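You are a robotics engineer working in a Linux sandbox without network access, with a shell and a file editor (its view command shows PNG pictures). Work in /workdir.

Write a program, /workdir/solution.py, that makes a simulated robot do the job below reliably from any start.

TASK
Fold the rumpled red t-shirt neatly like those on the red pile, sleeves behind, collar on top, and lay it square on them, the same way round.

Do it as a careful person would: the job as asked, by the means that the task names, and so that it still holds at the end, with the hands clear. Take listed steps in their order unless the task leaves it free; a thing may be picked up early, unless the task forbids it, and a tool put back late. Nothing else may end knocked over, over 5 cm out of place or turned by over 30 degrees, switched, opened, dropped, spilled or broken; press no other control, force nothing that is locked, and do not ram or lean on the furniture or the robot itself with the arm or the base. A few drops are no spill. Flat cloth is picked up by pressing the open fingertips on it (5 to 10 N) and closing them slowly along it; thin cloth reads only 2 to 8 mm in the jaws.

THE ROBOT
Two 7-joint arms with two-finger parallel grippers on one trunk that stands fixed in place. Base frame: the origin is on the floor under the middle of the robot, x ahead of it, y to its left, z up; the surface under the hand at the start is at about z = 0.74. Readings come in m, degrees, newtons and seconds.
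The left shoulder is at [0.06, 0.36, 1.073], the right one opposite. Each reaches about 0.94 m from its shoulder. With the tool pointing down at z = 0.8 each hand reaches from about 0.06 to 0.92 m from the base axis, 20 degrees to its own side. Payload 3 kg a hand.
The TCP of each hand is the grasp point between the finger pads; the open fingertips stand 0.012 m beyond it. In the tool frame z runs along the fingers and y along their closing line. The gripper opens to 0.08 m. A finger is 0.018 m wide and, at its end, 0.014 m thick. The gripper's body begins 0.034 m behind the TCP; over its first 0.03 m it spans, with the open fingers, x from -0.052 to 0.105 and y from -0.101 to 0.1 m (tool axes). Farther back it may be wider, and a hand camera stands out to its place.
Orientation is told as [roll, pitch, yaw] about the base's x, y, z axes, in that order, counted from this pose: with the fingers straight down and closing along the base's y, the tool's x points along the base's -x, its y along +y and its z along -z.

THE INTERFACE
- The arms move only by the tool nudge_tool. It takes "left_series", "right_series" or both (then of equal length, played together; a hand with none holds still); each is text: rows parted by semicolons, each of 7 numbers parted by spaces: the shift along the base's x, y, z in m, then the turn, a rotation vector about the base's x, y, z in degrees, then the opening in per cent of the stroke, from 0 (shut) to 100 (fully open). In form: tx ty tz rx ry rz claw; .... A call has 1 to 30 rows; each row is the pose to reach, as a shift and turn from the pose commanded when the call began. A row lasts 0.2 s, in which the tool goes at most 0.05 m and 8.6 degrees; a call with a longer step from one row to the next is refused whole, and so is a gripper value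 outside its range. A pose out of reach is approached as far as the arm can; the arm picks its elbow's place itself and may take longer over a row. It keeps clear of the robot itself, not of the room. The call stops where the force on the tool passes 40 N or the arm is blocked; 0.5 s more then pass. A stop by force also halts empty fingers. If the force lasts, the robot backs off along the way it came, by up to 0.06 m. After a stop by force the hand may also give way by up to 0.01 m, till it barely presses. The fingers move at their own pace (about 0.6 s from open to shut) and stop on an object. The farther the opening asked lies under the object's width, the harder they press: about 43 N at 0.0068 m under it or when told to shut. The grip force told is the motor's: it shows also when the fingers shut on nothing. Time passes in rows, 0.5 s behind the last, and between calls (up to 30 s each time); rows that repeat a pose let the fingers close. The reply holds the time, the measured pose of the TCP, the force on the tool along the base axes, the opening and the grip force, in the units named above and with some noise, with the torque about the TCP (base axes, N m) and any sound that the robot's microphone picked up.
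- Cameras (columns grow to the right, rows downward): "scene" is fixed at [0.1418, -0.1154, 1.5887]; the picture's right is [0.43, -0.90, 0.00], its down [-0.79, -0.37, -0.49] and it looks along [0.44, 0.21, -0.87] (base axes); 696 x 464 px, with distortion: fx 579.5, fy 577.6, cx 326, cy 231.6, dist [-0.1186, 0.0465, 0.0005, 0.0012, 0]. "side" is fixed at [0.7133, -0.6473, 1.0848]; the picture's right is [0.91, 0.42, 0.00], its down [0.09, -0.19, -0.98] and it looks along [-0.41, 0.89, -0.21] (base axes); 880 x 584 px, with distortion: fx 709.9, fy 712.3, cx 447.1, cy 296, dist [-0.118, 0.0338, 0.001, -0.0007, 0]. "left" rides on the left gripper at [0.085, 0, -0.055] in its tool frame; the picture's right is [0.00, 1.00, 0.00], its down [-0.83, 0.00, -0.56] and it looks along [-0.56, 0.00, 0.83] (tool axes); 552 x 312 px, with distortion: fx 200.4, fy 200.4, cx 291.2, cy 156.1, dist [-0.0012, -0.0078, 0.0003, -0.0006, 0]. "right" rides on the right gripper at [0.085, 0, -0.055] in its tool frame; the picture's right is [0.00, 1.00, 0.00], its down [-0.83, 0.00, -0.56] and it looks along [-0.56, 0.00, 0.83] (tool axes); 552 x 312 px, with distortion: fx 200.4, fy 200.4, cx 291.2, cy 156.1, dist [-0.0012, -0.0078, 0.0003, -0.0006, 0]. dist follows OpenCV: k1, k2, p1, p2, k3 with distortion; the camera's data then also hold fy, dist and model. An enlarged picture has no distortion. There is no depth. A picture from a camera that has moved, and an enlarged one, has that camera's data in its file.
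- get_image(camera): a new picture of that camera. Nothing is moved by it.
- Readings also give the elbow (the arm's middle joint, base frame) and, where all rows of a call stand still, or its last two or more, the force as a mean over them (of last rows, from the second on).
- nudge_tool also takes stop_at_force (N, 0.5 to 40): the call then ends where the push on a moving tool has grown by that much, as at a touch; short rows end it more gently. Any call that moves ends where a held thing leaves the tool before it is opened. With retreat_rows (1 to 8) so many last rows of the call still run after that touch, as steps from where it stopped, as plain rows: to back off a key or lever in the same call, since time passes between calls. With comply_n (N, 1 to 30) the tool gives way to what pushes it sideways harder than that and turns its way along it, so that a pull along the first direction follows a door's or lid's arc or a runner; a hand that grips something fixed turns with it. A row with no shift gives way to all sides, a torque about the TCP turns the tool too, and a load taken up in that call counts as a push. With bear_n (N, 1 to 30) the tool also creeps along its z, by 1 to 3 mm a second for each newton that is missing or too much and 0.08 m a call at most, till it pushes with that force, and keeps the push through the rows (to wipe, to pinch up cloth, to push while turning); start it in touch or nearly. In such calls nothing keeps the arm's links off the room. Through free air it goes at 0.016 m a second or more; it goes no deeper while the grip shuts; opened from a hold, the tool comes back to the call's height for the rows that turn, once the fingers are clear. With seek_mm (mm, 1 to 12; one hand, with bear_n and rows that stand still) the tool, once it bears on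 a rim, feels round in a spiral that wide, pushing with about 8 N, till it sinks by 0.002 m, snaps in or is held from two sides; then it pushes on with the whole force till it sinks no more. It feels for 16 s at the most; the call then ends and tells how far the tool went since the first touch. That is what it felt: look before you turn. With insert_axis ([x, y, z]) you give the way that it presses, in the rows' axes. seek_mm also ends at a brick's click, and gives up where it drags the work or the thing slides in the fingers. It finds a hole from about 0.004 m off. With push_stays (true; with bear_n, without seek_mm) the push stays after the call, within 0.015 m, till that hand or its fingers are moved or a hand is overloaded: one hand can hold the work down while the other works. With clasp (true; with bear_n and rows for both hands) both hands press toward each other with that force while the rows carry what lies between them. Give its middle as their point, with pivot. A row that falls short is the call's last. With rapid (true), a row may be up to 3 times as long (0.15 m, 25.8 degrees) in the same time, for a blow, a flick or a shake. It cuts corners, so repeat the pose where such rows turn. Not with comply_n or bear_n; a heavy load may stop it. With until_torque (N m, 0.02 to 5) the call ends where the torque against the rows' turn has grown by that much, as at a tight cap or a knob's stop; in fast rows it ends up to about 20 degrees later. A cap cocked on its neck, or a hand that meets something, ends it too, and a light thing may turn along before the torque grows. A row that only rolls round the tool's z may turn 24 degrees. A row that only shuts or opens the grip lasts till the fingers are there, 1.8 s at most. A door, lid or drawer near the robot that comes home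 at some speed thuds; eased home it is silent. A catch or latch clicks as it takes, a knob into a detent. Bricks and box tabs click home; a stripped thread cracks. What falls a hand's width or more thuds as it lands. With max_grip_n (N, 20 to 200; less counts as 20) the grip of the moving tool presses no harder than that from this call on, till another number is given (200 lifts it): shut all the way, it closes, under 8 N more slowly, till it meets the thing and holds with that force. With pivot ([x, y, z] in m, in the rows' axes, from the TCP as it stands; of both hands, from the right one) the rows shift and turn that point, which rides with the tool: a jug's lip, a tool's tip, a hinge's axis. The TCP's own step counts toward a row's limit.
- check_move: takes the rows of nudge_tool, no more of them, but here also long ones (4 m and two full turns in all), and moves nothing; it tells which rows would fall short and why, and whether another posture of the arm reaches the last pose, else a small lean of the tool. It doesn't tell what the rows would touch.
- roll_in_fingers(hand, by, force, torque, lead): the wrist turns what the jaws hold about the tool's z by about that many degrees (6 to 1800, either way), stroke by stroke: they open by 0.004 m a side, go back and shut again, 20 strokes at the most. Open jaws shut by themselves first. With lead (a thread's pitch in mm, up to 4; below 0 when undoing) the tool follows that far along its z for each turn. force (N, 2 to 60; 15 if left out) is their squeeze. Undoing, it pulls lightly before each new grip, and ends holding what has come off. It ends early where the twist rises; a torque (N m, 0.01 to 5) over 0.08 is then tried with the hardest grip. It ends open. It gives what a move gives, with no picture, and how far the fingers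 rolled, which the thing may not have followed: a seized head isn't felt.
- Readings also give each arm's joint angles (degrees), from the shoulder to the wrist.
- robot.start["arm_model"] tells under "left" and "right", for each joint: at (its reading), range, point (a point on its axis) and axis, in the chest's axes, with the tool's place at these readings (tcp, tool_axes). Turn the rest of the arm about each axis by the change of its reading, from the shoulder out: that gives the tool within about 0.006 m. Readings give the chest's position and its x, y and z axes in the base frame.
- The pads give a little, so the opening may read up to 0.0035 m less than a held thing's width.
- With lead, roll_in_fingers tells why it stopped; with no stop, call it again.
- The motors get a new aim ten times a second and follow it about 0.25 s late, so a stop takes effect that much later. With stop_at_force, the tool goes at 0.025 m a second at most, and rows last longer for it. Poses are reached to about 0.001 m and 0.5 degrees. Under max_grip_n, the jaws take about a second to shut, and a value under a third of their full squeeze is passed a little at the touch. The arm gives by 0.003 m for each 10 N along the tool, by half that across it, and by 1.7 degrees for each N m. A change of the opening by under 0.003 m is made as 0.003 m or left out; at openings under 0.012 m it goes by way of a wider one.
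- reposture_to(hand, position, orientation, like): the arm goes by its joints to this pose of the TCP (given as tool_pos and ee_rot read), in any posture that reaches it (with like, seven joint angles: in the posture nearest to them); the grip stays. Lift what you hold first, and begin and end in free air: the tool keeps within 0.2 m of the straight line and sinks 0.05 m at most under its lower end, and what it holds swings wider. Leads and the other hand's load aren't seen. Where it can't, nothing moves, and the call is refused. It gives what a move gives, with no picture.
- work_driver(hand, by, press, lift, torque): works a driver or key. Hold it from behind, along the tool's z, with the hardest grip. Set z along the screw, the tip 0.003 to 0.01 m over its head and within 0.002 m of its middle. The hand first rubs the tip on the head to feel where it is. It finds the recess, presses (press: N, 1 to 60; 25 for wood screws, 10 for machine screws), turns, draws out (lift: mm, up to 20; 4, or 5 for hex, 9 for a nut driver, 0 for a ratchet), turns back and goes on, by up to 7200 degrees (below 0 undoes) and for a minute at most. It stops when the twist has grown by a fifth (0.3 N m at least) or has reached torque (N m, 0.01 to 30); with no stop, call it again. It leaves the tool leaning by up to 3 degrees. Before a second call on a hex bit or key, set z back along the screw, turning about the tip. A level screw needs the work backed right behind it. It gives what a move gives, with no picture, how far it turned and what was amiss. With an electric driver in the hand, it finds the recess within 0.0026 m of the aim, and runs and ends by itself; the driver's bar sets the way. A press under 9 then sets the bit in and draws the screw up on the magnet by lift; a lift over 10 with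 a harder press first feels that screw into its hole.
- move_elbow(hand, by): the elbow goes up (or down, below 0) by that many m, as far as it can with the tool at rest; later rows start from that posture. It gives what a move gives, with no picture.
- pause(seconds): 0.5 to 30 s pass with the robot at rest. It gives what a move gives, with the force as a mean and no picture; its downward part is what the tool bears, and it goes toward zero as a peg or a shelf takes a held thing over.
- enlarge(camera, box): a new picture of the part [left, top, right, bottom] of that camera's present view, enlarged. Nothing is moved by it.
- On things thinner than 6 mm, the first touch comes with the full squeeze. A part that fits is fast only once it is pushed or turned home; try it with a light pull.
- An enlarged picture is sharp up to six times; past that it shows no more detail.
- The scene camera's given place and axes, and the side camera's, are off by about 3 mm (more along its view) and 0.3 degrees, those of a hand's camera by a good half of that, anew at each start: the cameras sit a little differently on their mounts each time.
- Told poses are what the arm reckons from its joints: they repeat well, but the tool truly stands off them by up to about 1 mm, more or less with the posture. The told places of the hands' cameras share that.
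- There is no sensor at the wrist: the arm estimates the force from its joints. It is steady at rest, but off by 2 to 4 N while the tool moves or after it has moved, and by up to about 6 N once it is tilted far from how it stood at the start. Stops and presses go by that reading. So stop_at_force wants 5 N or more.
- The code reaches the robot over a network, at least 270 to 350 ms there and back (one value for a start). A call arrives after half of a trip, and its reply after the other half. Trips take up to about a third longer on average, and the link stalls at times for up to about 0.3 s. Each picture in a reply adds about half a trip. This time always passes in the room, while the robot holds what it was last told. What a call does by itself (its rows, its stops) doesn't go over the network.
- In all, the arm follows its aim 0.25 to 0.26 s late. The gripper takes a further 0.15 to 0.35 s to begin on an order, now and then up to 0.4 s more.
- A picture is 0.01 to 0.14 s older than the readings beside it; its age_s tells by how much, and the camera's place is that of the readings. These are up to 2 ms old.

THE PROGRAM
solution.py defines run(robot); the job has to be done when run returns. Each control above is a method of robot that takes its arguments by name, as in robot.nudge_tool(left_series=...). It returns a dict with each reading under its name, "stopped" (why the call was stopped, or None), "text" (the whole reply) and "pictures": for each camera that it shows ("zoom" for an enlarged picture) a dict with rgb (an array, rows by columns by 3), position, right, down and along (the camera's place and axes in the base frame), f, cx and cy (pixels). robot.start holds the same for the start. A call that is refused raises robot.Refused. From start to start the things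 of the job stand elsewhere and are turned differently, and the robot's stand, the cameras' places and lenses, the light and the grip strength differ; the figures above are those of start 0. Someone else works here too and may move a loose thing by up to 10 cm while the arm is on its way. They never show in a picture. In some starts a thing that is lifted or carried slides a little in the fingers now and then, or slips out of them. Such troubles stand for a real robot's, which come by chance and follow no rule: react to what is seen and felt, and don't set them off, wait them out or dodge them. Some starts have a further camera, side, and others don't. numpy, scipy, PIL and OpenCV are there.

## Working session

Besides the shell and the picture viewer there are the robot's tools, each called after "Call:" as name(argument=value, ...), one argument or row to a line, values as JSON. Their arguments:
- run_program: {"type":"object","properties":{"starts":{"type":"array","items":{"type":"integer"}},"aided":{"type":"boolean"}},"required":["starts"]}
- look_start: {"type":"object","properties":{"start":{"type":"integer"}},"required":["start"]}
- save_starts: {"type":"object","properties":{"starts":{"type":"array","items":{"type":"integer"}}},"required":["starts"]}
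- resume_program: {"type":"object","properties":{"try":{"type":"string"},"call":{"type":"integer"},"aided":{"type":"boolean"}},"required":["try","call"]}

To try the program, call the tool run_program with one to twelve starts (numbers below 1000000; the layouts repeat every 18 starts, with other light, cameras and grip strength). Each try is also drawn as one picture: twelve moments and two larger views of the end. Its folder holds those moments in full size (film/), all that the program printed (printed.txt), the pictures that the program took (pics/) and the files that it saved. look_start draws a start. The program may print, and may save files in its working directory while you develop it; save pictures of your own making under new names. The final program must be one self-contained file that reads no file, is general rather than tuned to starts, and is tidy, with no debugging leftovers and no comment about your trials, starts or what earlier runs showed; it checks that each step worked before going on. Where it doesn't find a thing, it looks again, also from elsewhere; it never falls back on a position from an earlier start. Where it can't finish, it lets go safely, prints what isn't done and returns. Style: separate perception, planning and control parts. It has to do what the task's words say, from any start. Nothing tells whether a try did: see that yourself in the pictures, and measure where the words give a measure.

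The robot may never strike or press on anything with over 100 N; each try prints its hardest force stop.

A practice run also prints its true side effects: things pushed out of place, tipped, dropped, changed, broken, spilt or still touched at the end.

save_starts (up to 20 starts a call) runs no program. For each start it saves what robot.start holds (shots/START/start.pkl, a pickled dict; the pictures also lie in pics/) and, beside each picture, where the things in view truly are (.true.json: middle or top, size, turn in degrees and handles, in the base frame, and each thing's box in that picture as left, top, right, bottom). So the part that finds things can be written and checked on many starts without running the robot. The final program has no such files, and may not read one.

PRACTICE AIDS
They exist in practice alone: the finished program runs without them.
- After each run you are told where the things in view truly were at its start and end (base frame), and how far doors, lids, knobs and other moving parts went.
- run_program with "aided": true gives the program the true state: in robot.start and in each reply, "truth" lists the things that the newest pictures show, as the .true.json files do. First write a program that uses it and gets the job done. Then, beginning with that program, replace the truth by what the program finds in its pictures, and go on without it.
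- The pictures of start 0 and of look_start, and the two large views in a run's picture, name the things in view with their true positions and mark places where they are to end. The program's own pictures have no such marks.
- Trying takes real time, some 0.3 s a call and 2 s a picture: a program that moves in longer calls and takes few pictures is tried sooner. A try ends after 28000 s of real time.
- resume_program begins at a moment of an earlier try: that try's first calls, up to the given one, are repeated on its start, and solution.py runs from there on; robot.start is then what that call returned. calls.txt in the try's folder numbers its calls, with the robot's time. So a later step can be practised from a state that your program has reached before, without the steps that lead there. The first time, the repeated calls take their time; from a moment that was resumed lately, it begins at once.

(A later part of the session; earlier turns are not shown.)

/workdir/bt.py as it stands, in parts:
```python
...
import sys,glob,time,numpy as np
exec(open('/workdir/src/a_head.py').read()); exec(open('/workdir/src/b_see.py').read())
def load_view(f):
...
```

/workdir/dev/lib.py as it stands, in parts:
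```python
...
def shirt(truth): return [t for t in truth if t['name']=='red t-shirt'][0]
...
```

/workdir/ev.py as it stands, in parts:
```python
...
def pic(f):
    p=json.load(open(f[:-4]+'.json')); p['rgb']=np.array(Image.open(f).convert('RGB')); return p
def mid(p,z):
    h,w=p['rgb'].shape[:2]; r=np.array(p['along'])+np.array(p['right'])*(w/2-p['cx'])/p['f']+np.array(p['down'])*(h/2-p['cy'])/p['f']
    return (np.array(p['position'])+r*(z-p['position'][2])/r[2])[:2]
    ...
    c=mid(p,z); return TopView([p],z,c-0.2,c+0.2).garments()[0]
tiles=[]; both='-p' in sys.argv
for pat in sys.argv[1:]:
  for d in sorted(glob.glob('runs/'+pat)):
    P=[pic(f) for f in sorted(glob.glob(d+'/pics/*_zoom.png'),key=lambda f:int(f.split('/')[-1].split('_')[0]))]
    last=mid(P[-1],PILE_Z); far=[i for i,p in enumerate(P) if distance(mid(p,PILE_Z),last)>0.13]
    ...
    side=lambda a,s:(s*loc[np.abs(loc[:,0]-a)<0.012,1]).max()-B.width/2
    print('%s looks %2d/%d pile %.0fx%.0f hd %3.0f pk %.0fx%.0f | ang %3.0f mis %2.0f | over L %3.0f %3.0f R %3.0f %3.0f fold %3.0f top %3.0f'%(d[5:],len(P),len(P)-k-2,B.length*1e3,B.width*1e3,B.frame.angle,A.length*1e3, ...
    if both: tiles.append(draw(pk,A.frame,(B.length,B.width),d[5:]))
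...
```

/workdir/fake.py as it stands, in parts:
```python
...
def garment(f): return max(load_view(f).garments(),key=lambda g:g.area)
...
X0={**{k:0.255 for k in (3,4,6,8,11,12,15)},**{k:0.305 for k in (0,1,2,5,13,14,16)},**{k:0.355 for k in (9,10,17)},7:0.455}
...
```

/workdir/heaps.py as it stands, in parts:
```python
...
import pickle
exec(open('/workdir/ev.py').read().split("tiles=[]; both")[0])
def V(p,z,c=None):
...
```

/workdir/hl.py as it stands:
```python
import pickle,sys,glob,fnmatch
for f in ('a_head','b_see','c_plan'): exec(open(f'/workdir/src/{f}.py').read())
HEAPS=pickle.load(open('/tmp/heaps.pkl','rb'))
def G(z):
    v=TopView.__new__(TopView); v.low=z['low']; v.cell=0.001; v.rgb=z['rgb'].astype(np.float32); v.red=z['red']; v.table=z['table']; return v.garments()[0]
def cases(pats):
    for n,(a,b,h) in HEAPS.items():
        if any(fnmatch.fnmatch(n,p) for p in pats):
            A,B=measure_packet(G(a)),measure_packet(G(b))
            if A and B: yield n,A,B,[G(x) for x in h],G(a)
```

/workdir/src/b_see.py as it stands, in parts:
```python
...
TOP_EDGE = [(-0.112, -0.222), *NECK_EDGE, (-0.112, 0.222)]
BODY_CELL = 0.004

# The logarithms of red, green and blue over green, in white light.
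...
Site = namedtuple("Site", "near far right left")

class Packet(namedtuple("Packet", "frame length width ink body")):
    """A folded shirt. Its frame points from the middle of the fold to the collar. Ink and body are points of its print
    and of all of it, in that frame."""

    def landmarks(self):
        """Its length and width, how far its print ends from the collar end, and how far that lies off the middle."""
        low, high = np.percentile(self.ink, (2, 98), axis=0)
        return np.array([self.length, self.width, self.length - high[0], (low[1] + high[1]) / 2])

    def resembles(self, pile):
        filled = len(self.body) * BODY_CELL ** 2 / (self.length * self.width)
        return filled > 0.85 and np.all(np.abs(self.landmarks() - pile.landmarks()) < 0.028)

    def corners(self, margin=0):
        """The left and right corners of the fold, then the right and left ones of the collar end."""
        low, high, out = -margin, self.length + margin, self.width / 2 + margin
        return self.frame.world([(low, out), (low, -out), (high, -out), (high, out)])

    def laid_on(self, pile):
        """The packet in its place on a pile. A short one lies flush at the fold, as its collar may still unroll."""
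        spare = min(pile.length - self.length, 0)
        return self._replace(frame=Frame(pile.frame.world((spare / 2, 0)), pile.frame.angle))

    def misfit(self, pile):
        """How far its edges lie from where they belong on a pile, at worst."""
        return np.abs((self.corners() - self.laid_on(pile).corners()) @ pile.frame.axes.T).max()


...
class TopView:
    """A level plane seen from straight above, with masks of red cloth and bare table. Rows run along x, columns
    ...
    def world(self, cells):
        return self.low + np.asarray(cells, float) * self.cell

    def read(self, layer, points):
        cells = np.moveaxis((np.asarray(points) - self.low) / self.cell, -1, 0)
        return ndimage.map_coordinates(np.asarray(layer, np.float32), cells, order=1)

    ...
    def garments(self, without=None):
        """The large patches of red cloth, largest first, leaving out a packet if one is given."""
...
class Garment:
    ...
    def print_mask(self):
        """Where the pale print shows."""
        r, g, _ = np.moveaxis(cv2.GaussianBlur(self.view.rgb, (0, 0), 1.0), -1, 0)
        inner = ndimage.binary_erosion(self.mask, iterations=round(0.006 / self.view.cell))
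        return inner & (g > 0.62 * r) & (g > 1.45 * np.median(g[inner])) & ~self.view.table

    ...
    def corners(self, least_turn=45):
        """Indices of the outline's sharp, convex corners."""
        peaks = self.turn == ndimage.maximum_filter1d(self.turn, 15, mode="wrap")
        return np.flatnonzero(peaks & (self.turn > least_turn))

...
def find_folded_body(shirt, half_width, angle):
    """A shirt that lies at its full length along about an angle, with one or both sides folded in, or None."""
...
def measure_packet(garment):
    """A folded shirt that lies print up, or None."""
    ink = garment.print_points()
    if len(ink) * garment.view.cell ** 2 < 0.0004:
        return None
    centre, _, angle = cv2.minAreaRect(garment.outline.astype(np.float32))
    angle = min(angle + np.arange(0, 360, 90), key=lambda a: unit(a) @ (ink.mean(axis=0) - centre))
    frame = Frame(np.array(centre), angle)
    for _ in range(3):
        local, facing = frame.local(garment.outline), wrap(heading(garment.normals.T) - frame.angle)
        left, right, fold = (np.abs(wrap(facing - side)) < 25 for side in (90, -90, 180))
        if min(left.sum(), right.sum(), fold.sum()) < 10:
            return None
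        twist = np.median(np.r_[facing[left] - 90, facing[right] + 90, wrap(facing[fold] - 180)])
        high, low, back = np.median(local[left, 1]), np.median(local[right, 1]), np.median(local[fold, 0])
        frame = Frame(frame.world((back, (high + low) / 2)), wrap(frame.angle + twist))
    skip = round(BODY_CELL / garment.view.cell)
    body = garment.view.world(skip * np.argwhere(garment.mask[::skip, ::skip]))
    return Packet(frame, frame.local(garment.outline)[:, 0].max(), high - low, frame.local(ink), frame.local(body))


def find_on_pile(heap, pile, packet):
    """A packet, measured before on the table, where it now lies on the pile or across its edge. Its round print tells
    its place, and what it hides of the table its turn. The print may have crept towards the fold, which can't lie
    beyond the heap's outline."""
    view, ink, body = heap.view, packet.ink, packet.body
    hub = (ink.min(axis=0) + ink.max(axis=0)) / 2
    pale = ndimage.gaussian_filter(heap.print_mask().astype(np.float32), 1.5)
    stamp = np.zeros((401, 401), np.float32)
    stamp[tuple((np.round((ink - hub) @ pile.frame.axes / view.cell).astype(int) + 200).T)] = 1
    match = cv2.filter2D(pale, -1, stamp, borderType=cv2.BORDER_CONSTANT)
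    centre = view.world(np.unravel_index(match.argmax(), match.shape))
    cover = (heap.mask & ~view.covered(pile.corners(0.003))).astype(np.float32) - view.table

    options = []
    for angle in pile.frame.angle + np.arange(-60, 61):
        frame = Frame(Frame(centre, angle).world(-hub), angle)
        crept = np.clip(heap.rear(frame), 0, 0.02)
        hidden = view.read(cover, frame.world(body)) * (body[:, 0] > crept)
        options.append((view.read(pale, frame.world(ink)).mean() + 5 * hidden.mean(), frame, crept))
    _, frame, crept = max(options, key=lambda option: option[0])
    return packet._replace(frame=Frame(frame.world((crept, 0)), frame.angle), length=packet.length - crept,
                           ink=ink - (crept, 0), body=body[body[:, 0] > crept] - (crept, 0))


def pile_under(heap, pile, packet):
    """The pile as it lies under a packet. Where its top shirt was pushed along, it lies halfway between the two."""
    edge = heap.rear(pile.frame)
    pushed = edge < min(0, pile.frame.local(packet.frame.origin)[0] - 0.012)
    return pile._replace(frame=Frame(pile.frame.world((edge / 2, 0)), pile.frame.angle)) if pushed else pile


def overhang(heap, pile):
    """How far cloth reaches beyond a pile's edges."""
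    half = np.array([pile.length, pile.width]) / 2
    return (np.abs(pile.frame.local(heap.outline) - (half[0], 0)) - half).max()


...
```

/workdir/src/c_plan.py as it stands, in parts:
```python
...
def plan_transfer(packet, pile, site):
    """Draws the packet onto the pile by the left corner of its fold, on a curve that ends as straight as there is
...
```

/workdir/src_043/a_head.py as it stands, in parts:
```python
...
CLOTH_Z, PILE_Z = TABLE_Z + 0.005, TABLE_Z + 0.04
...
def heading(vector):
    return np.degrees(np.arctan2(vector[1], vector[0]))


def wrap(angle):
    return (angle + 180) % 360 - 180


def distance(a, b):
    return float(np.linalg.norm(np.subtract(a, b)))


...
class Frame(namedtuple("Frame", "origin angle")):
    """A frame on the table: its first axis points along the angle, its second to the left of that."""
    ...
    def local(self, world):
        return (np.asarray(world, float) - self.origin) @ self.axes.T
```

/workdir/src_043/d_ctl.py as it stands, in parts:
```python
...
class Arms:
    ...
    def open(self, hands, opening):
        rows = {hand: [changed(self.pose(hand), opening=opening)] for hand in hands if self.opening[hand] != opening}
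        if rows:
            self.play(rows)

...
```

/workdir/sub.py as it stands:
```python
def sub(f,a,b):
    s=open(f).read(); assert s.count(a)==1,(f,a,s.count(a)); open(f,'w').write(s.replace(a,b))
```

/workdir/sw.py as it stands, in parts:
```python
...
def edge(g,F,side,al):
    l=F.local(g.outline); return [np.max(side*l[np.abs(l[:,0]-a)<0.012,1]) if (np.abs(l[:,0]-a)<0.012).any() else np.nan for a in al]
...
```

View /workdir/view/a.png

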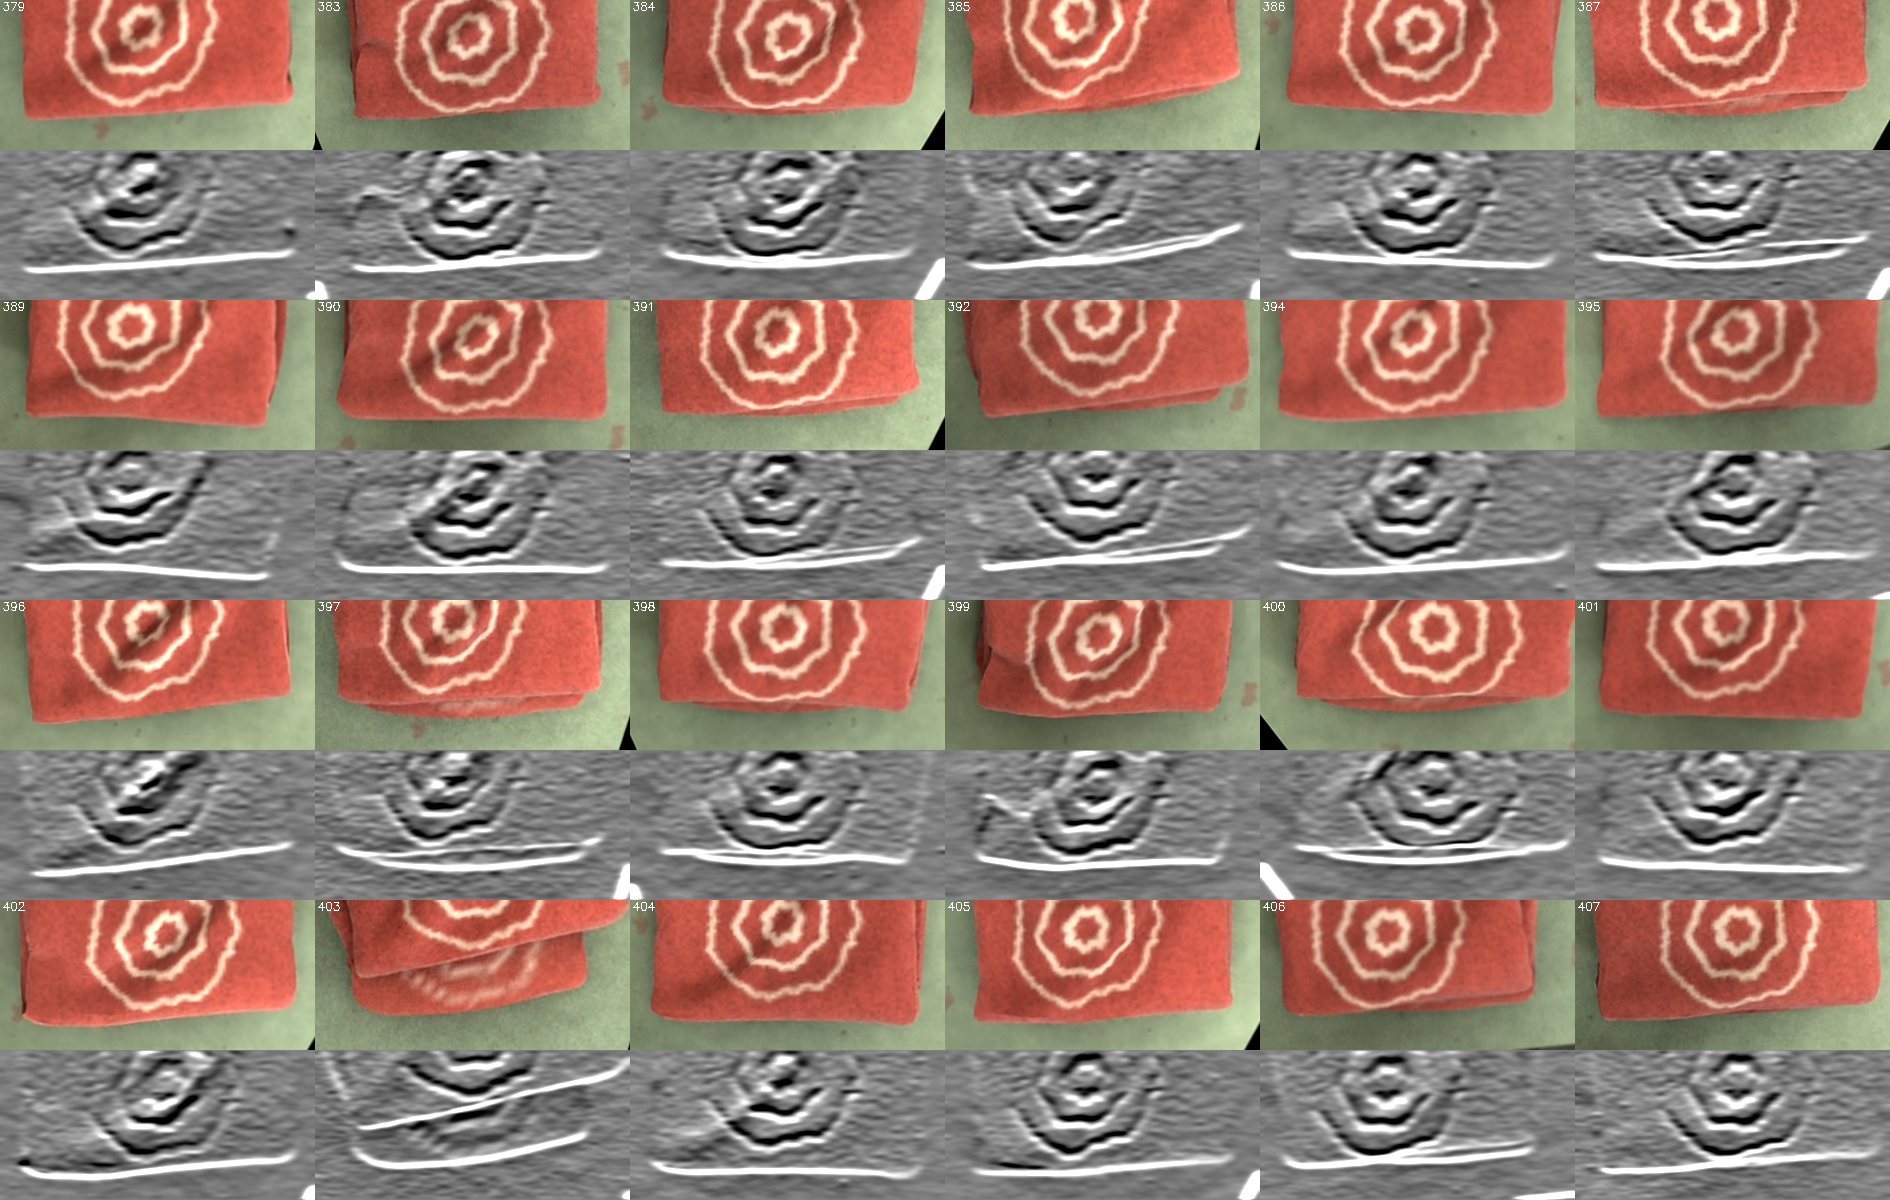

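```bash
cd /workdir && cp src_043/b_see.py src/b_see.py && python3 - <<'E'
exec(open('sub.py').read())
s=open('src/b_see.py').read()
a=s.index('def find_on_pile'); b=s.index('def pile_under')
s=s[:a]+'''def find_on_pile(heap, pile, packet):
    """A packet, measured before on the table, where it now lies on the pile or across its edge. Its round print tells
    its place roughly. Its fold is the straight line near the print along which the cloth falls into shadow."""
    view, ink = heap.view, packet.ink
    hub = (ink.min(axis=0) + ink.max(axis=0)) / 2
    pale = ndimage.gaussian_filter(heap.print_mask().astype(np.float32), 1.5)
    stamp = np.zeros((401, 401), np.float32)
    stamp[tuple((np.round((ink - hub) @ pile.frame.axes / view.cell).astype(int) + 200).T)] = 1
    match = cv2.filter2D(pale, -1, stamp, borderType=cv2.BORDER_CONSTANT)
    centre = view.world(np.unravel_index(match.argmax(), match.shape))
    shade = ndimage.gaussian_filter(np.log(view.rgb[..., 0] + 5), 0.8)
    shifts = np.arange(-0.012, 0.022, 0.001)
    lines = np.stack(np.meshgrid(shifts, np.linspace(-0.45, 0.45, 80) * packet.width, indexing="ij"), axis=-1)
    options = []
    for angle in pile.frame.angle + np.arange(-60, 61):
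        frame = Frame(Frame(centre, angle).world(-hub), angle)
        inner, outer = (view.read(shade, frame.world(lines + (way, 0))) for way in (0.002, -0.002))
        clearness = np.minimum(inner - outer, 0.1).mean(axis=1) - 0.5 * np.abs(shifts - 0.006)
        options.append((clearness.max(), shifts[clearness.argmax()], frame))
    _, shift, frame = max(options, key=lambda option: option[0])
    return packet._replace(frame=Frame(frame.world((shift, 0)), frame.angle), length=packet.length - shift,
                           ink=ink - (shift, 0))


'''+s[b:]
open('src/b_see.py','w').write(s)
E
python3 hv.py '043_*' '044_*'; cp view/a.png view/b.png; python3 hv.py '034_*' '035_*' '039_*'
```

```text
(no output)
```

View /workdir/view/b.png

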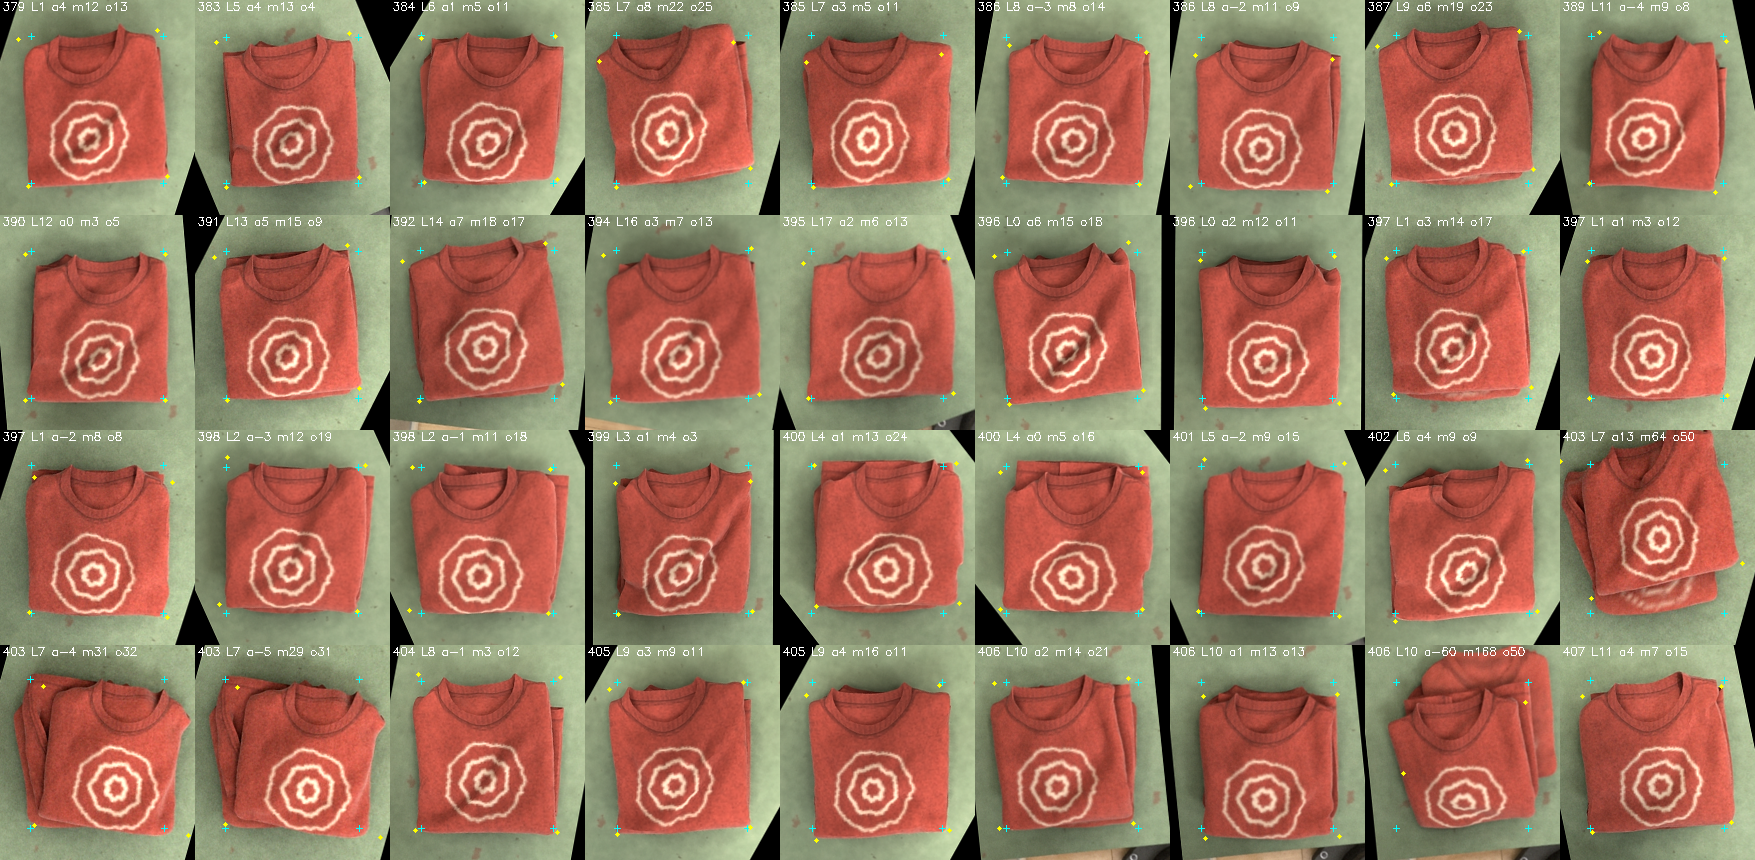

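View /workdir/view/a.png

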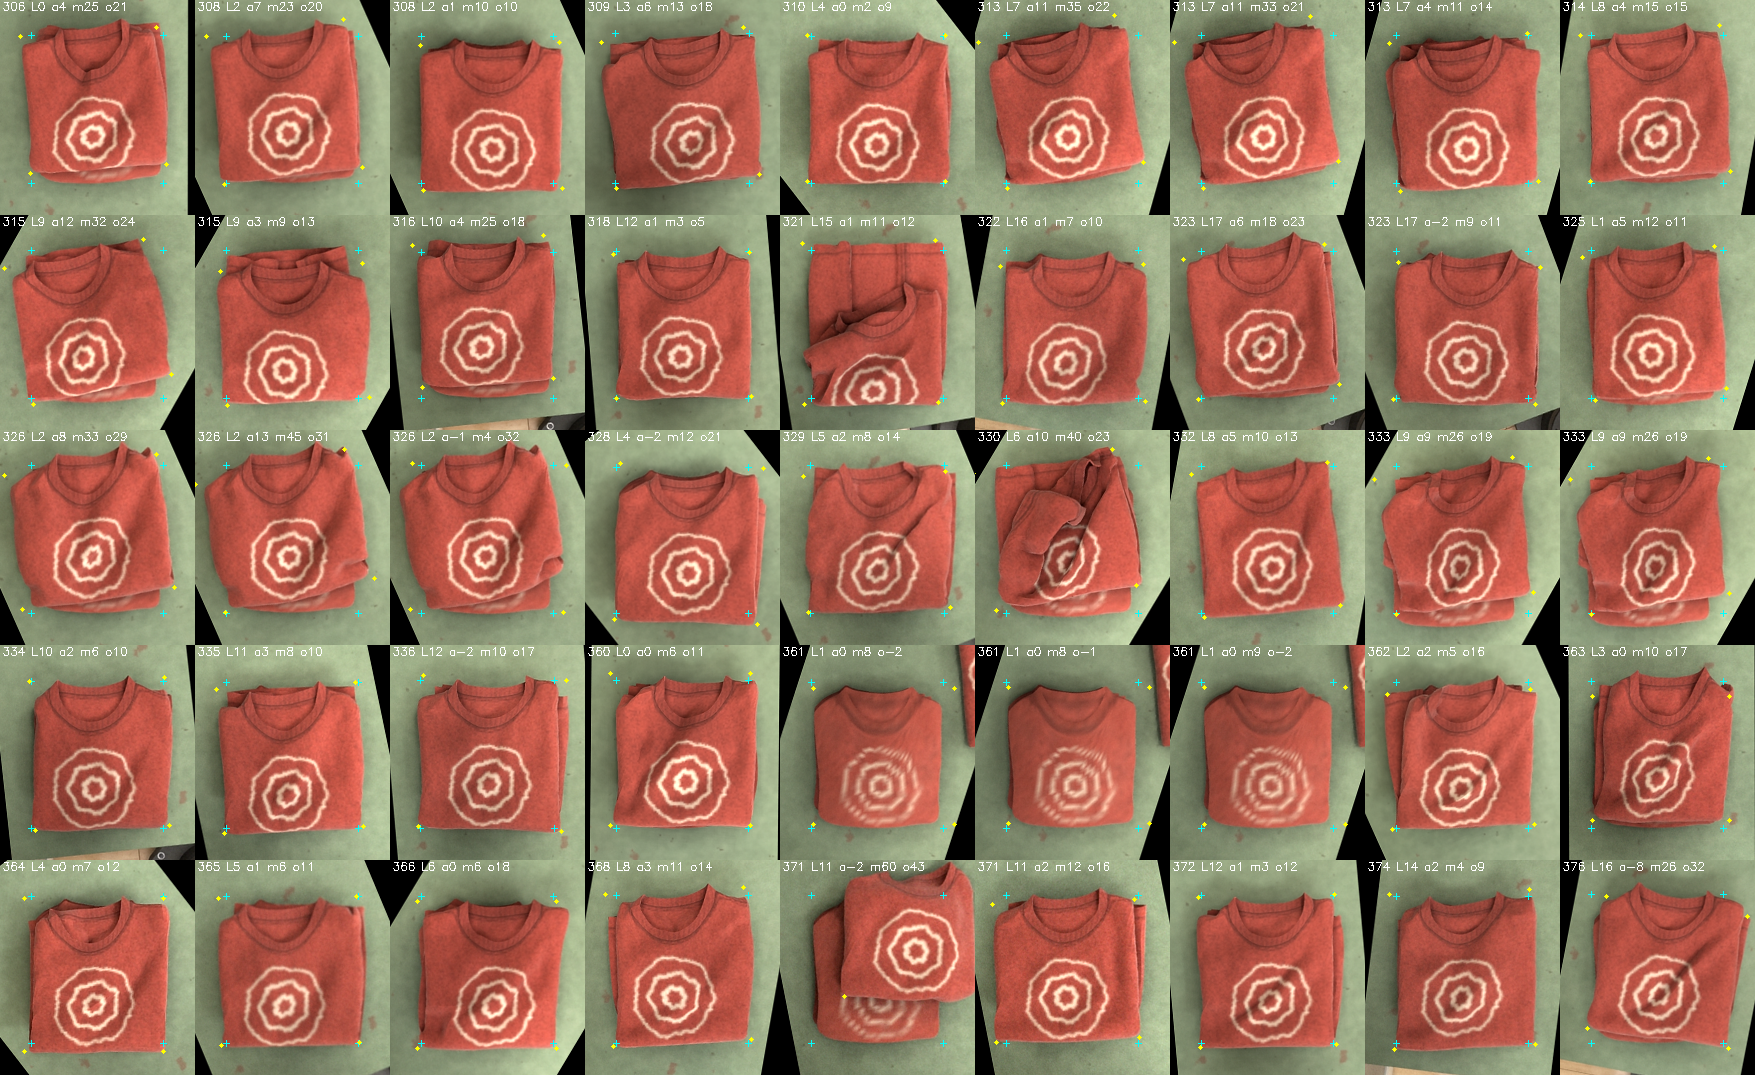

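```bash
cd /workdir && python3 - <<'E'
exec(open('sub.py').read())
f='src/b_see.py'
sub(f,'''    shifts = np.arange(-0.012, 0.022, 0.001)
''','''    shifts = np.arange(-0.012, 0.032, 0.001)
''')
sub(f,'''    for angle in pile.frame.angle + np.arange(-60, 61):
        frame = Frame(Frame(centre, angle).world(-hub), angle)
''','''    for turn in range(-60, 61):
        angle = pile.frame.angle + turn
        frame = Frame(Frame(centre, angle).world(-hub), angle)
''')
sub(f,'''- 0.5 * np.abs(shifts - 0.006)
''','''- 0.5 * np.abs(shifts - 0.005) - 0.0003 * abs(turn)
''')
sub(f,'''class Packet(namedtuple("Packet", "frame length width ink body")):
    """A folded shirt. Its frame points from the middle of the fold to the collar. Ink and body are points of its print
    and of all of it, in that frame."""''','''class Packet(namedtuple("Packet", "frame length width area ink")):
    """A folded shirt. Its frame points from the middle of the fold to the collar; ink holds the points of its print in
    that frame."""''')
sub(f,'''        filled = len(self.body) * BODY_CELL ** 2 / (self.length * self.width)
''','''        filled = self.area / (self.length * self.width)
''')
sub(f,'''BODY_CELL = 0.004
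''','')
sub(f,'''    skip = round(BODY_CELL / garment.view.cell)
    body = garment.view.world(skip * np.argwhere(garment.mask[::skip, ::skip]))
    return Packet(frame, frame.local(garment.outline)[:, 0].max(), high - low, frame.local(ink), frame.local(body))
''','''    return Packet(frame, frame.local(garment.outline)[:, 0].max(), high - low, garment.area, frame.local(ink))
''')
E
grep -n "Packet(" *.py | grep -v solution | cut -c1-220; grep -n "def layout" -A14 fake.py | cut -c1-240
```

```text
fake.py:60:    pile=Packet(pf,0.189,0.169,0,0)
fake.py:94:        pk=Packet(Frame(B.world((-0.19+draw,0)),B.angle-180),0.19,0.177,0,0); job.transfer(G1,pk); r.report('transfer')
fake.py:96:            job.look_at_pile(); r.report('look'); m=plan_tug(Packet(Frame(pile.frame.world(sh),pile.frame.angle+da),0.19,0.177,0,0),pile); job.carry_out(m,G1.centre,0.012,0); r.report('tug%d'%side)
mkres.py:18:        mk=lambda p:Packet(Frame(np.array(p[0]),p[1]),p[2],p[3],np.array(p[4]),np.array(p[5]))
54:def layout(n):
55-    o={}
56-    for f in glob.glob(f'shots/{n}/pics/*.true.json'):
57-        for t in json.load(open(f))['things']:
58-            if not(t['name'].startswith('folded') and t['centre'][2]<0.76): o[t['name']]=t
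59-    c=np.array(o['red t-shirt']['own_corners'])[:,:2]; t=o['folded red t-shirt']; pf=Frame(np.array(t['centre'][:2]),t['yaw']+90); pf=Frame(pf.world((-0.097,0)),pf.angle)
60-    pile=Packet(pf,0.189,0.169,0,0)
61-    return Frame(c[0],heading(c[1]-c[0])),pile,Site(X0[n]+0.007,X0[n]+0.7,max(-0.405,o['red clamp bar']['centre'][1]+0.03),pf.world([(0,-.085),(0.19,-.085)])[:,1].min())
62-def poly(F,pts):
63-    v=TopView.__new__(TopView); v.low=np.array([0.1,-0.6]); v.cell=0.001; m=np.zeros((1000,1200),np.uint8)
64-    cv2.fillPoly(m,[np.round((F.world(pts)-v.low)[:,::-1]*1000).astype(np.int32)],1); return Garment(v,m>0)
65-VERB='-v' in sys.argv
66-for a in sys.argv[1:]:
67-    if '=' in a: (globals() if a[0].isupper() else P)[a.split('=')[0]]=float(a.split('=')[1])
68-_bf=best_frame; LAST=[None]
```

```bash
cd /workdir && grep -n "^X0" fake.py | cut -c1-200; cat > tr.py <<'E'
exec(open('/workdir/hl.py').read())
exec([l for l in open('/workdir/fake.py') if l.startswith('X0')][0])
rows=[]
for n,A,B,H,pk in cases(sys.argv[1:]):
    if n in('039_start361','039_start371'): continue
    k=int(n[9:])%18; g=H[0]; E=find_on_pile(g,B,A); l=B.frame.local(g.outline); c=B.frame.local(E.corners())
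    m=plan_transfer(A,B,Site(X0[k],X0[k]+0.7,-0.4,0.2)); p=np.array(m.paths['left'])
    xy=B.frame.local(p[:,:2]); d=np.r_[np.cumsum(np.linalg.norm(np.diff(xy[::-1],axis=0),axis=1))[::-1],0]
    P=lambda w:np.array([np.interp(w,d[::-1],xy[::-1,j]) for j in (0,1)])
    hs=[heading(P(a)-P(b)) for a,b in ((0.04,0.1),(0.1,0.16),(0.16,0.22),(0.22,0.3))]
    rows.append((k,'%s L%2d hd%4.0f turn%3.0f | a%3.0f lagL%3.0f lagR%3.0f yL%3.0f | L%3.0f R%3.0f T%3.0f | course %4.0f%4.0f%4.0f%4.0f yaw%4.0f lean %.0f'%(n[:3]+n[9:],k,B.frame.angle,B.frame.angle-A.frame.angle,wrap(E.frame.angle-B.frame.angle),c[0,0]*1e3,c[1,0]*1e3,(c[0,1]-A.width/2)*1e3,*(1e3*np.array([l[:,1].max()-B.width/2,-l[:,1].min()-B.width/2,l[:,0].max()-B.length])),*hs,p[-1,3]-B.frame.angle,np.linalg.norm(p[:,4:6],axis=1).max())))
for k,r in sorted(rows): print(r)
E
python3 tr.py '036*' '039*' '043*' '044*'
```

```text
53:X0={**{k:0.255 for k in (3,4,6,8,11,12,15)},**{k:0.305 for k in (0,1,2,5,13,14,16)},**{k:0.355 for k in (9,10,17)},7:0.455}
036342 L 0 hd   1 turn 47 | a  2 lagL  0 lagR  6 yL  2 | L 15 R -0 T 10 | course  153 157 143 124 yaw  90 lean 11
039360 L 0 hd   0 turn 42 | a  0 lagL  3 lagR  3 yL  2 | L  4 R 11 T  6 | course  152 157 142 124 yaw  90 lean 11
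044396 L 0 hd   0 turn 45 | a  7 lagL-10 lagR 11 yL -7 | L 18 R  4 T 11 | course  153 157 143 124 yaw  90 lean 11
036343 L 1 hd  18 turn 69 | a  3 lagL -5 lagR  4 yL -2 | L  9 R  6 T  0 | course  153 160 146 122 yaw  90 lean 11
043379 L 1 hd  18 turn 66 | a  4 lagL -4 lagR  8 yL -1 | L 11 R  5 T 13 | course  154 160 147 121 yaw  90 lean 11
044397 L 1 hd  18 turn 63 | a  3 lagL  5 lagR 14 yL  0 | L 15 R  1 T 17 | course  154 161 147 121 yaw  90 lean 11
036344 L 2 hd -24 turn 26 | a  6 lagL-14 lagR  6 yL -5 | L 16 R 11 T 10 | course  147 149 140 134 yaw  90 lean 11
039362 L 2 hd -24 turn 18 | a  2 lagL -1 lagR  5 yL -1 | L 16 R 10 T  7 | course  147 149 140 134 yaw  90 lean 11
044398 L 2 hd -24 turn 20 | a -2 lagL  9 lagR  3 yL  4 | L  2 R 19 T  5 | course  147 149 140 134 yaw  90 lean 11
036345 L 3 hd  -1 turn 40 | a  2 lagL -2 lagR  5 yL -6 | L  4 R 16 T 14 | course  146 147 140 135 yaw  90 lean 11
039363 L 3 hd  -0 turn 41 | a  0 lagL 10 lagR 10 yL -4 | L -1 R 11 T 17 | course  147 149 140 133 yaw  90 lean 11
044399 L 3 hd  -0 turn 43 | a  1 lagL -1 lagR  2 yL -4 | L  0 R  3 T  2 | course  147 148 140 134 yaw  90 lean 11
036346 L 4 hd -38 turn 10 | a  1 lagL 10 lagR 13 yL -9 | L  2 R 16 T 17 | course  140 140 140 140 yaw  90 lean 11
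039364 L 4 hd -38 turn  4 | a  0 lagL-11 lagR-11 yL  4 | L  4 R  7 T -2 | course  140 140 140 140 yaw  90 lean 11
044400 L 4 hd -38 turn 10 | a  0 lagL 11 lagR 11 yL-12 | L -3 R 24 T  7 | course  140 140 140 140 yaw  90 lean 11
039365 L 5 hd -23 turn 27 | a  1 lagL -3 lagR  1 yL  3 | L 11 R  8 T -2 | course  144 145 140 138 yaw  90 lean 11
043383 L 5 hd -23 turn 27 | a  3 lagL -4 lagR  5 yL  0 | L  4 R -0 T  3 | course  144 144 140 138 yaw  90 lean 11
044401 L 5 hd -23 turn 25 | a  0 lagL -2 lagR -2 yL -4 | L  4 R 15 T  6 | course  144 144 140 138 yaw  90 lean 11
036348 L 6 hd  31 turn 73 | a  4 lagL-10 lagR  2 yL -6 | L 14 R  1 T  4 | course  155 163 150 119 yaw  77 lean 11
039366 L 6 hd  31 turn 75 | a  0 lagL -7 lagR -7 yL  1 | L  4 R 18 T -4 | course  155 163 150 119 yaw  77 lean 11
043384 L 6 hd  31 turn 76 | a  1 lagL  2 lagR  5 yL -4 | L  1 R 11 T  2 | course  155 164 151 119 yaw  76 lean 11
044402 L 6 hd  31 turn 80 | a  4 lagL-10 lagR  2 yL -6 | L  9 R  6 T  3 | course  155 163 151 119 yaw  77 lean 11
036349 L 7 hd  16 turn 52 | a 12 lagL  3 lagR 41 yL -6 | L 28 R  3 T 32 | course  172 162 129  86 yaw  90 lean 22
043385 L 7 hd  16 turn 46 | a  8 lagL -5 lagR 19 yL -3 | L 25 R  5 T 15 | course  176 161 123  81 yaw  90 lean 20
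044403 L 7 hd  16 turn 46 | a 13 lagL 19 lagR 64 yL-15 | L 37 R 17 T 50 | course  176 161 124  82 yaw  90 lean 18
039368 L 8 hd  10 turn 51 | a  3 lagL -4 lagR  5 yL  0 | L 10 R  5 T 14 | course  151 154 141 128 yaw  90 lean 11
043386 L 8 hd  10 turn 61 | a -2 lagL  5 lagR -1 yL  1 | L  3 R 14 T  4 | course  151 154 141 128 yaw  90 lean 11
044404 L 8 hd  10 turn 58 | a -1 lagL -4 lagR -7 yL  1 | L 11 R 12 T  9 | course  150 154 141 128 yaw  90 lean 11
036351 L 9 hd  30 turn 76 | a  7 lagL  3 lagR 24 yL -5 | L 11 R -3 T 13 | course  156 165 152 117 yaw  87 lean 12
043387 L 9 hd  29 turn 74 | a  6 lagL -2 lagR 17 yL -1 | L 23 R  4 T 17 | course  155 164 151 118 yaw  88 lean 11
044405 L 9 hd  29 turn 71 | a  3 lagL -9 lagR  0 yL -2 | L 11 R  2 T  6 | course  155 164 152 118 yaw  87 lean 13
036352 L10 hd  -6 turn 39 | a  4 lagL -8 lagR  4 yL -4 | L 12 R  9 T  3 | course  146 148 140 135 yaw  90 lean 11
044406 L10 hd  -6 turn 39 | a  2 lagL -0 lagR  6 yL  7 | L 21 R -3 T 10 | course  147 148 140 135 yaw  90 lean 11
043389 L11 hd -11 turn 38 | a -1 lagL -5 lagR -7 yL  3 | L  3 R  2 T  3 | course  148 149 140 133 yaw  90 lean 11
044407 L11 hd -12 turn 29 | a  4 lagL -5 lagR  7 yL -6 | L 15 R 12 T 10 | course  147 148 140 135 yaw  90 lean 11
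039372 L12 hd  -5 turn 35 | a  0 lagL -3 lagR -3 yL -1 | L  6 R 12 T  2 | course  147 148 140 134 yaw  90 lean 11
043390 L12 hd  -5 turn 44 | a  0 lagL -3 lagR -3 yL  3 | L  5 R  5 T -2 | course  147 149 140 134 yaw  90 lean 11
036355 L13 hd  27 turn 71 | a 12 lagL -7 lagR 32 yL -3 | L 26 R  4 T 24 | course  155 162 148 119 yaw  88 lean 11
043391 L13 hd  27 turn 76 | a  5 lagL -3 lagR 12 yL -2 | L  9 R  2 T  9 | course  155 162 149 120 yaw  87 lean 11
039374 L14 hd   7 turn 49 | a  2 lagL -8 lagR -2 yL -3 | L  1 R  9 T  5 | course  149 151 141 131 yaw  90 lean 11
043392 L14 hd   7 turn 55 | a  7 lagL -4 lagR 18 yL -5 | L 15 R 11 T 17 | course  149 152 140 130 yaw  90 lean 11
036357 L15 hd -10 turn 35 | a  1 lagL -9 lagR -6 yL  0 | L  4 R  7 T -1 | course  144 145 140 137 yaw  90 lean 11
036358 L16 hd  10 turn 54 | a  2 lagL  0 lagR  7 yL -2 | L  9 R  6 T 16 | course  151 155 141 126 yaw  80 lean 11
039376 L16 hd  11 turn 58 | a -7 lagL 17 lagR -5 yL -3 | L  5 R 32 T 14 | course  152 156 141 125 yaw  80 lean 11
043394 L16 hd  10 turn 56 | a  3 lagL -5 lagR  5 yL -3 | L 12 R 13 T  6 | course  152 155 141 125 yaw  81 lean 11
043395 L17 hd -20 turn 24 | a  2 lagL -1 lagR  6 yL -5 | L  6 R 13 T  9 | course  144 145 140 138 yaw  90 lean 11
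```

```bash
cd /workdir && cat > st.py <<'E'
# st.py runs: the looks before the second side fold, the half fold and the transfer -> view/a.png
exec(open('/workdir/ev.py').read().split("tiles=[]; both")[0])
def gar2(p,z):
    c=mid(p,z); return TopView([p],z,c-0.3,c+0.3).garments()[0]
def draw(g,F,lo,hi,half,t,S=620):
    a,b=np.meshgrid(np.arange(hi,lo,-1/S),np.arange(half,-half,-1/S),indexing='ij'); w=F.world(np.stack([a,b],-1))
    rgb=g.view.rgb*(190/np.percentile(g.view.rgb[g.mask,0],80)); c=((w-g.view.low)*1000).astype(np.float32)
    im=np.clip(cv2.remap(rgb,c[...,1],c[...,0],cv2.INTER_CUBIC),0,255).astype(np.uint8)
    cv2.putText(im,t,(3,12),0,.42,(255,255,255)); return im
tiles=[]
for pat in sys.argv[1:]:
  for d in sorted(glob.glob('runs/'+pat)):
    P=[pic(f) for f in sorted(glob.glob(d+'/pics/*_zoom.png'),key=lambda f:int(f.split('/')[-1].split('_')[0]))]
    last=mid(P[-1],PILE_Z); k=[i for i,p in enumerate(P) if distance(mid(p,PILE_Z),last)>0.13][-1]
    s,pk=gar2(P[k-1],CLOTH_Z),gar2(P[k],CLOTH_Z); b=find_folded_body(s,0.0875,142); A=measure_packet(pk)
    if not b: continue
    F=Frame(b.frame.world((-0.19,0)),b.frame.angle+180)
    tiles.append(np.vstack([draw(s,F,-0.215,0.22,0.12,d[10:]),draw(pk,F,-0.05,0.22,0.12,'%.0fx%.0f'%(A.length*1e3,A.width*1e3))]))
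C=12; tiles+=[tiles[0]*0]*(-len(tiles)%C if len(tiles)>C else 0)
cv2.imwrite('view/a.png',np.vstack([np.hstack(tiles[i:i+C]) for i in range(0,len(tiles),C)])[...,::-1])
E
python3 st.py '043_*' '044_*'
```

```text
(no output)
```

View /workdir/view/a.png

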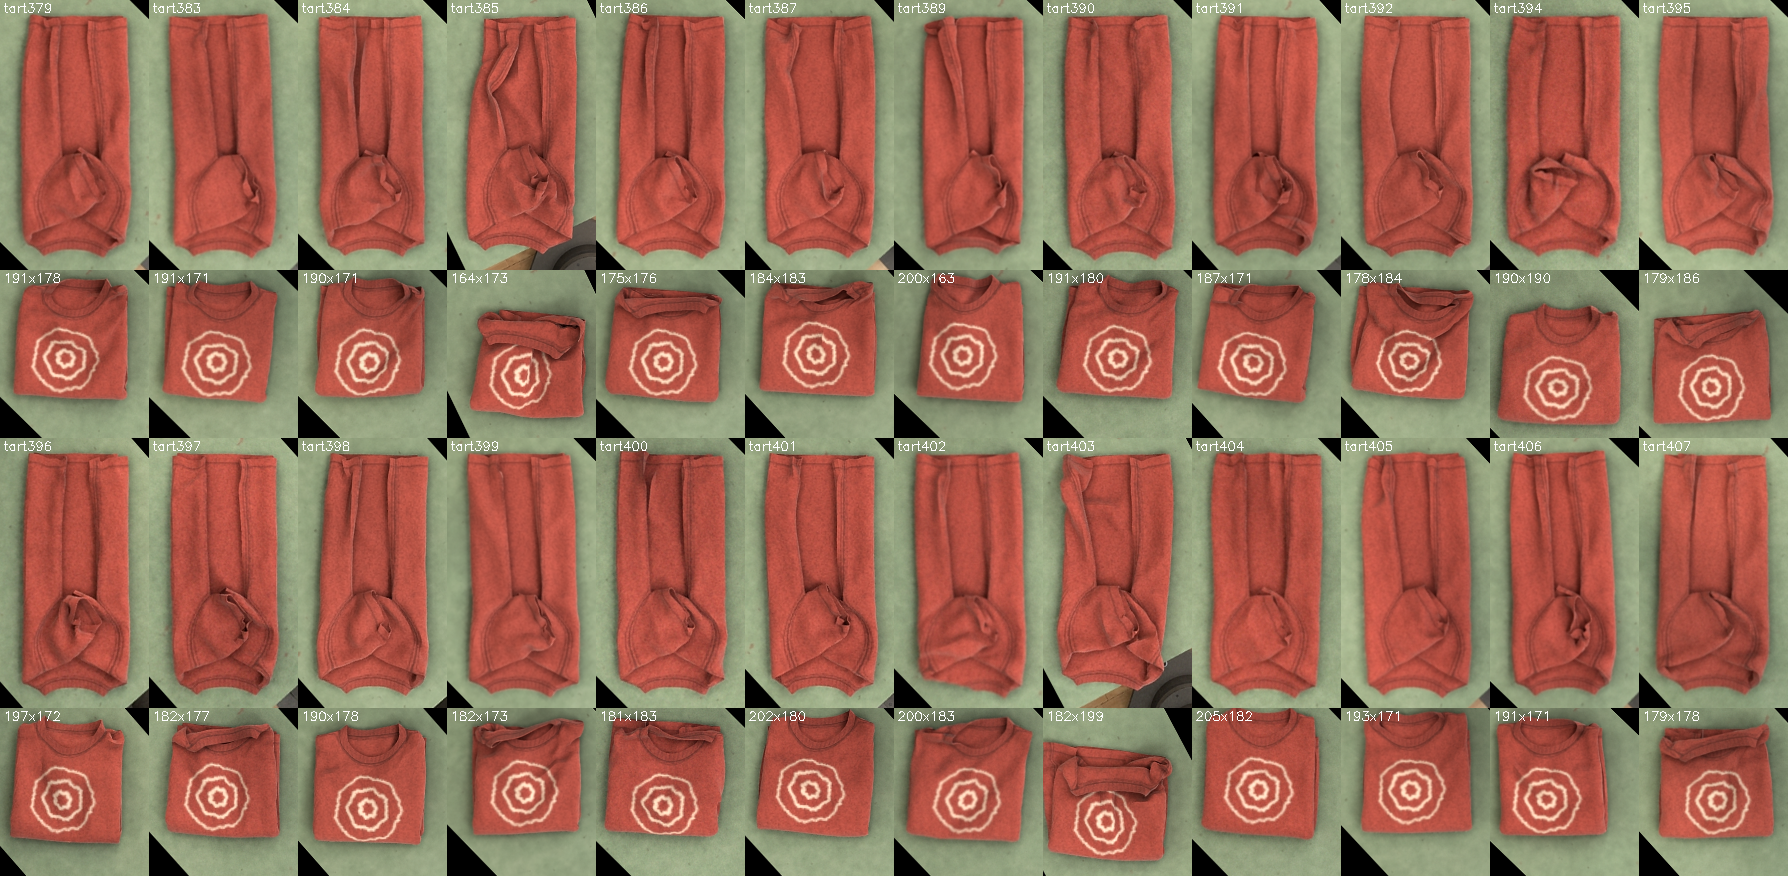

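```bash
cd /workdir && cat > /tmp/t3.py <<'E'
exec(open('/workdir/hl.py').read())
R=[]
for n,A,B,H,pk in cases(['*']):
    l=A.frame.local(pk.outline); e=B.frame.local(H[-1].outline); d=(A.landmarks()-B.landmarks())*1e3
    R.append((np.ptp(l[:,1]),'%s L%2d d %4.0f%4.0f%4.0f%4.0f fill %.2f ext %.0f | end w %.0f l %.0f over %.0f'%(n,int(n[9:])%18,*d,A.area/A.length/A.width,(np.ptp(l[:,1])-B.width)*1e3,(np.ptp(e[:,1])-B.width)*1e3,(np.ptp(e[:,0])-B.length)*1e3,overhang(H[-1],B)*1e3),d))
R.sort(key=lambda r:r[0])
for r in R[-16:]: print(r[1])
print()
for r in R:
    if np.abs(r[2]).max()>19: print(r[1])
print(np.percentile([r[2] for r in R],(5,50,95),axis=0).round())
E
python3 /tmp/t3.py
```

```text
039_start371 L11 d   -7  13 -13   6 fill 0.95 ext 18 | end w 24 l 7 over 16
043_start392 L14 d  -11  13 -11   5 fill 0.98 ext 18 | end w 26 l 19 over 17
036_start349 L 7 d  -20  12 -28  13 fill 0.97 ext 19 | end w 15 l 8 over 12
036_start344 L 2 d   10  16   0  11 fill 0.94 ext 19 | end w 27 l 23 over 16
039_start363 L 3 d  -17   6 -28   8 fill 0.99 ext 21 | end w 10 l 15 over 17
033_start225 L 9 d    2  19   4  17 fill 0.93 ext 22 | end w 30 l 19 over 30
044_start402 L 6 d   10  12   1   1 fill 0.93 ext 20 | end w 15 l 11 over 9
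043_start395 L17 d   -9  17 -12   4 fill 0.96 ext 22 | end w 19 l 11 over 13
035_start330 L 6 d   -8  13   7   7 fill 0.97 ext 22 | end w 17 l 27 over 23
036_start355 L13 d  -10  21 -13   2 fill 0.94 ext 24 | end w 26 l 14 over 17
033_start223 L 7 d  -12  14  -4  15 fill 1.00 ext 26 | end w 43 l 26 over 39
043_start394 L16 d    1  20  -1   8 fill 0.95 ext 26 | end w 26 l 10 over 13
039_start362 L 2 d   -8  15 -11   7 fill 0.99 ext 31 | end w 25 l 6 over 16
035_start333 L 9 d   -7  10  -9   4 fill 0.99 ext 34 | end w 20 l 28 over 19
035_start326 L 2 d   -9  26 -16   7 fill 0.96 ext 33 | end w 37 l 34 over 31
044_start403 L 7 d   -9  28  -6   2 fill 0.95 ext 38 | end w 63 l 28 over 36

034_start321 L15 d   17   1  57  -1 fill 0.99 ext 5 | end w 13 l 21 over 12
033_start232 L16 d  -24 -33  -6   7 fill 0.98 ext -25 | end w -3 l 5 over 6
043_start385 L 7 d  -25   3 -23  19 fill 1.00 ext 13 | end w 20 l 6 over 11
033_start218 L 2 d    8  10  24  10 fill 0.98 ext 15 | end w 17 l 12 over 12
039_start376 L16 d  -15  14 -24  11 fill 0.99 ext 19 | end w 37 l 16 over 32
034_start315 L 9 d   -5  12  -5  19 fill 0.97 ext 19 | end w 25 l 11 over 13
036_start349 L 7 d  -20  12 -28  13 fill 0.97 ext 19 | end w 15 l 8 over 12
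039_start363 L 3 d  -17   6 -28   8 fill 0.99 ext 21 | end w 10 l 15 over 17
033_start225 L 9 d    2  19   4  17 fill 0.93 ext 22 | end w 30 l 19 over 30
036_start355 L13 d  -10  21 -13   2 fill 0.94 ext 24 | end w 26 l 14 over 17
043_start394 L16 d    1  20  -1   8 fill 0.95 ext 26 | end w 26 l 10 over 13
035_start326 L 2 d   -9  26 -16   7 fill 0.96 ext 33 | end w 37 l 34 over 31
044_start403 L 7 d   -9  28  -6   2 fill 0.95 ext 38 | end w 63 l 28 over 36
[[-16.   0. -19.  -1.]
 [  0.  10.  -3.   8.]
 [ 14.  19.   5.  16.]]
```

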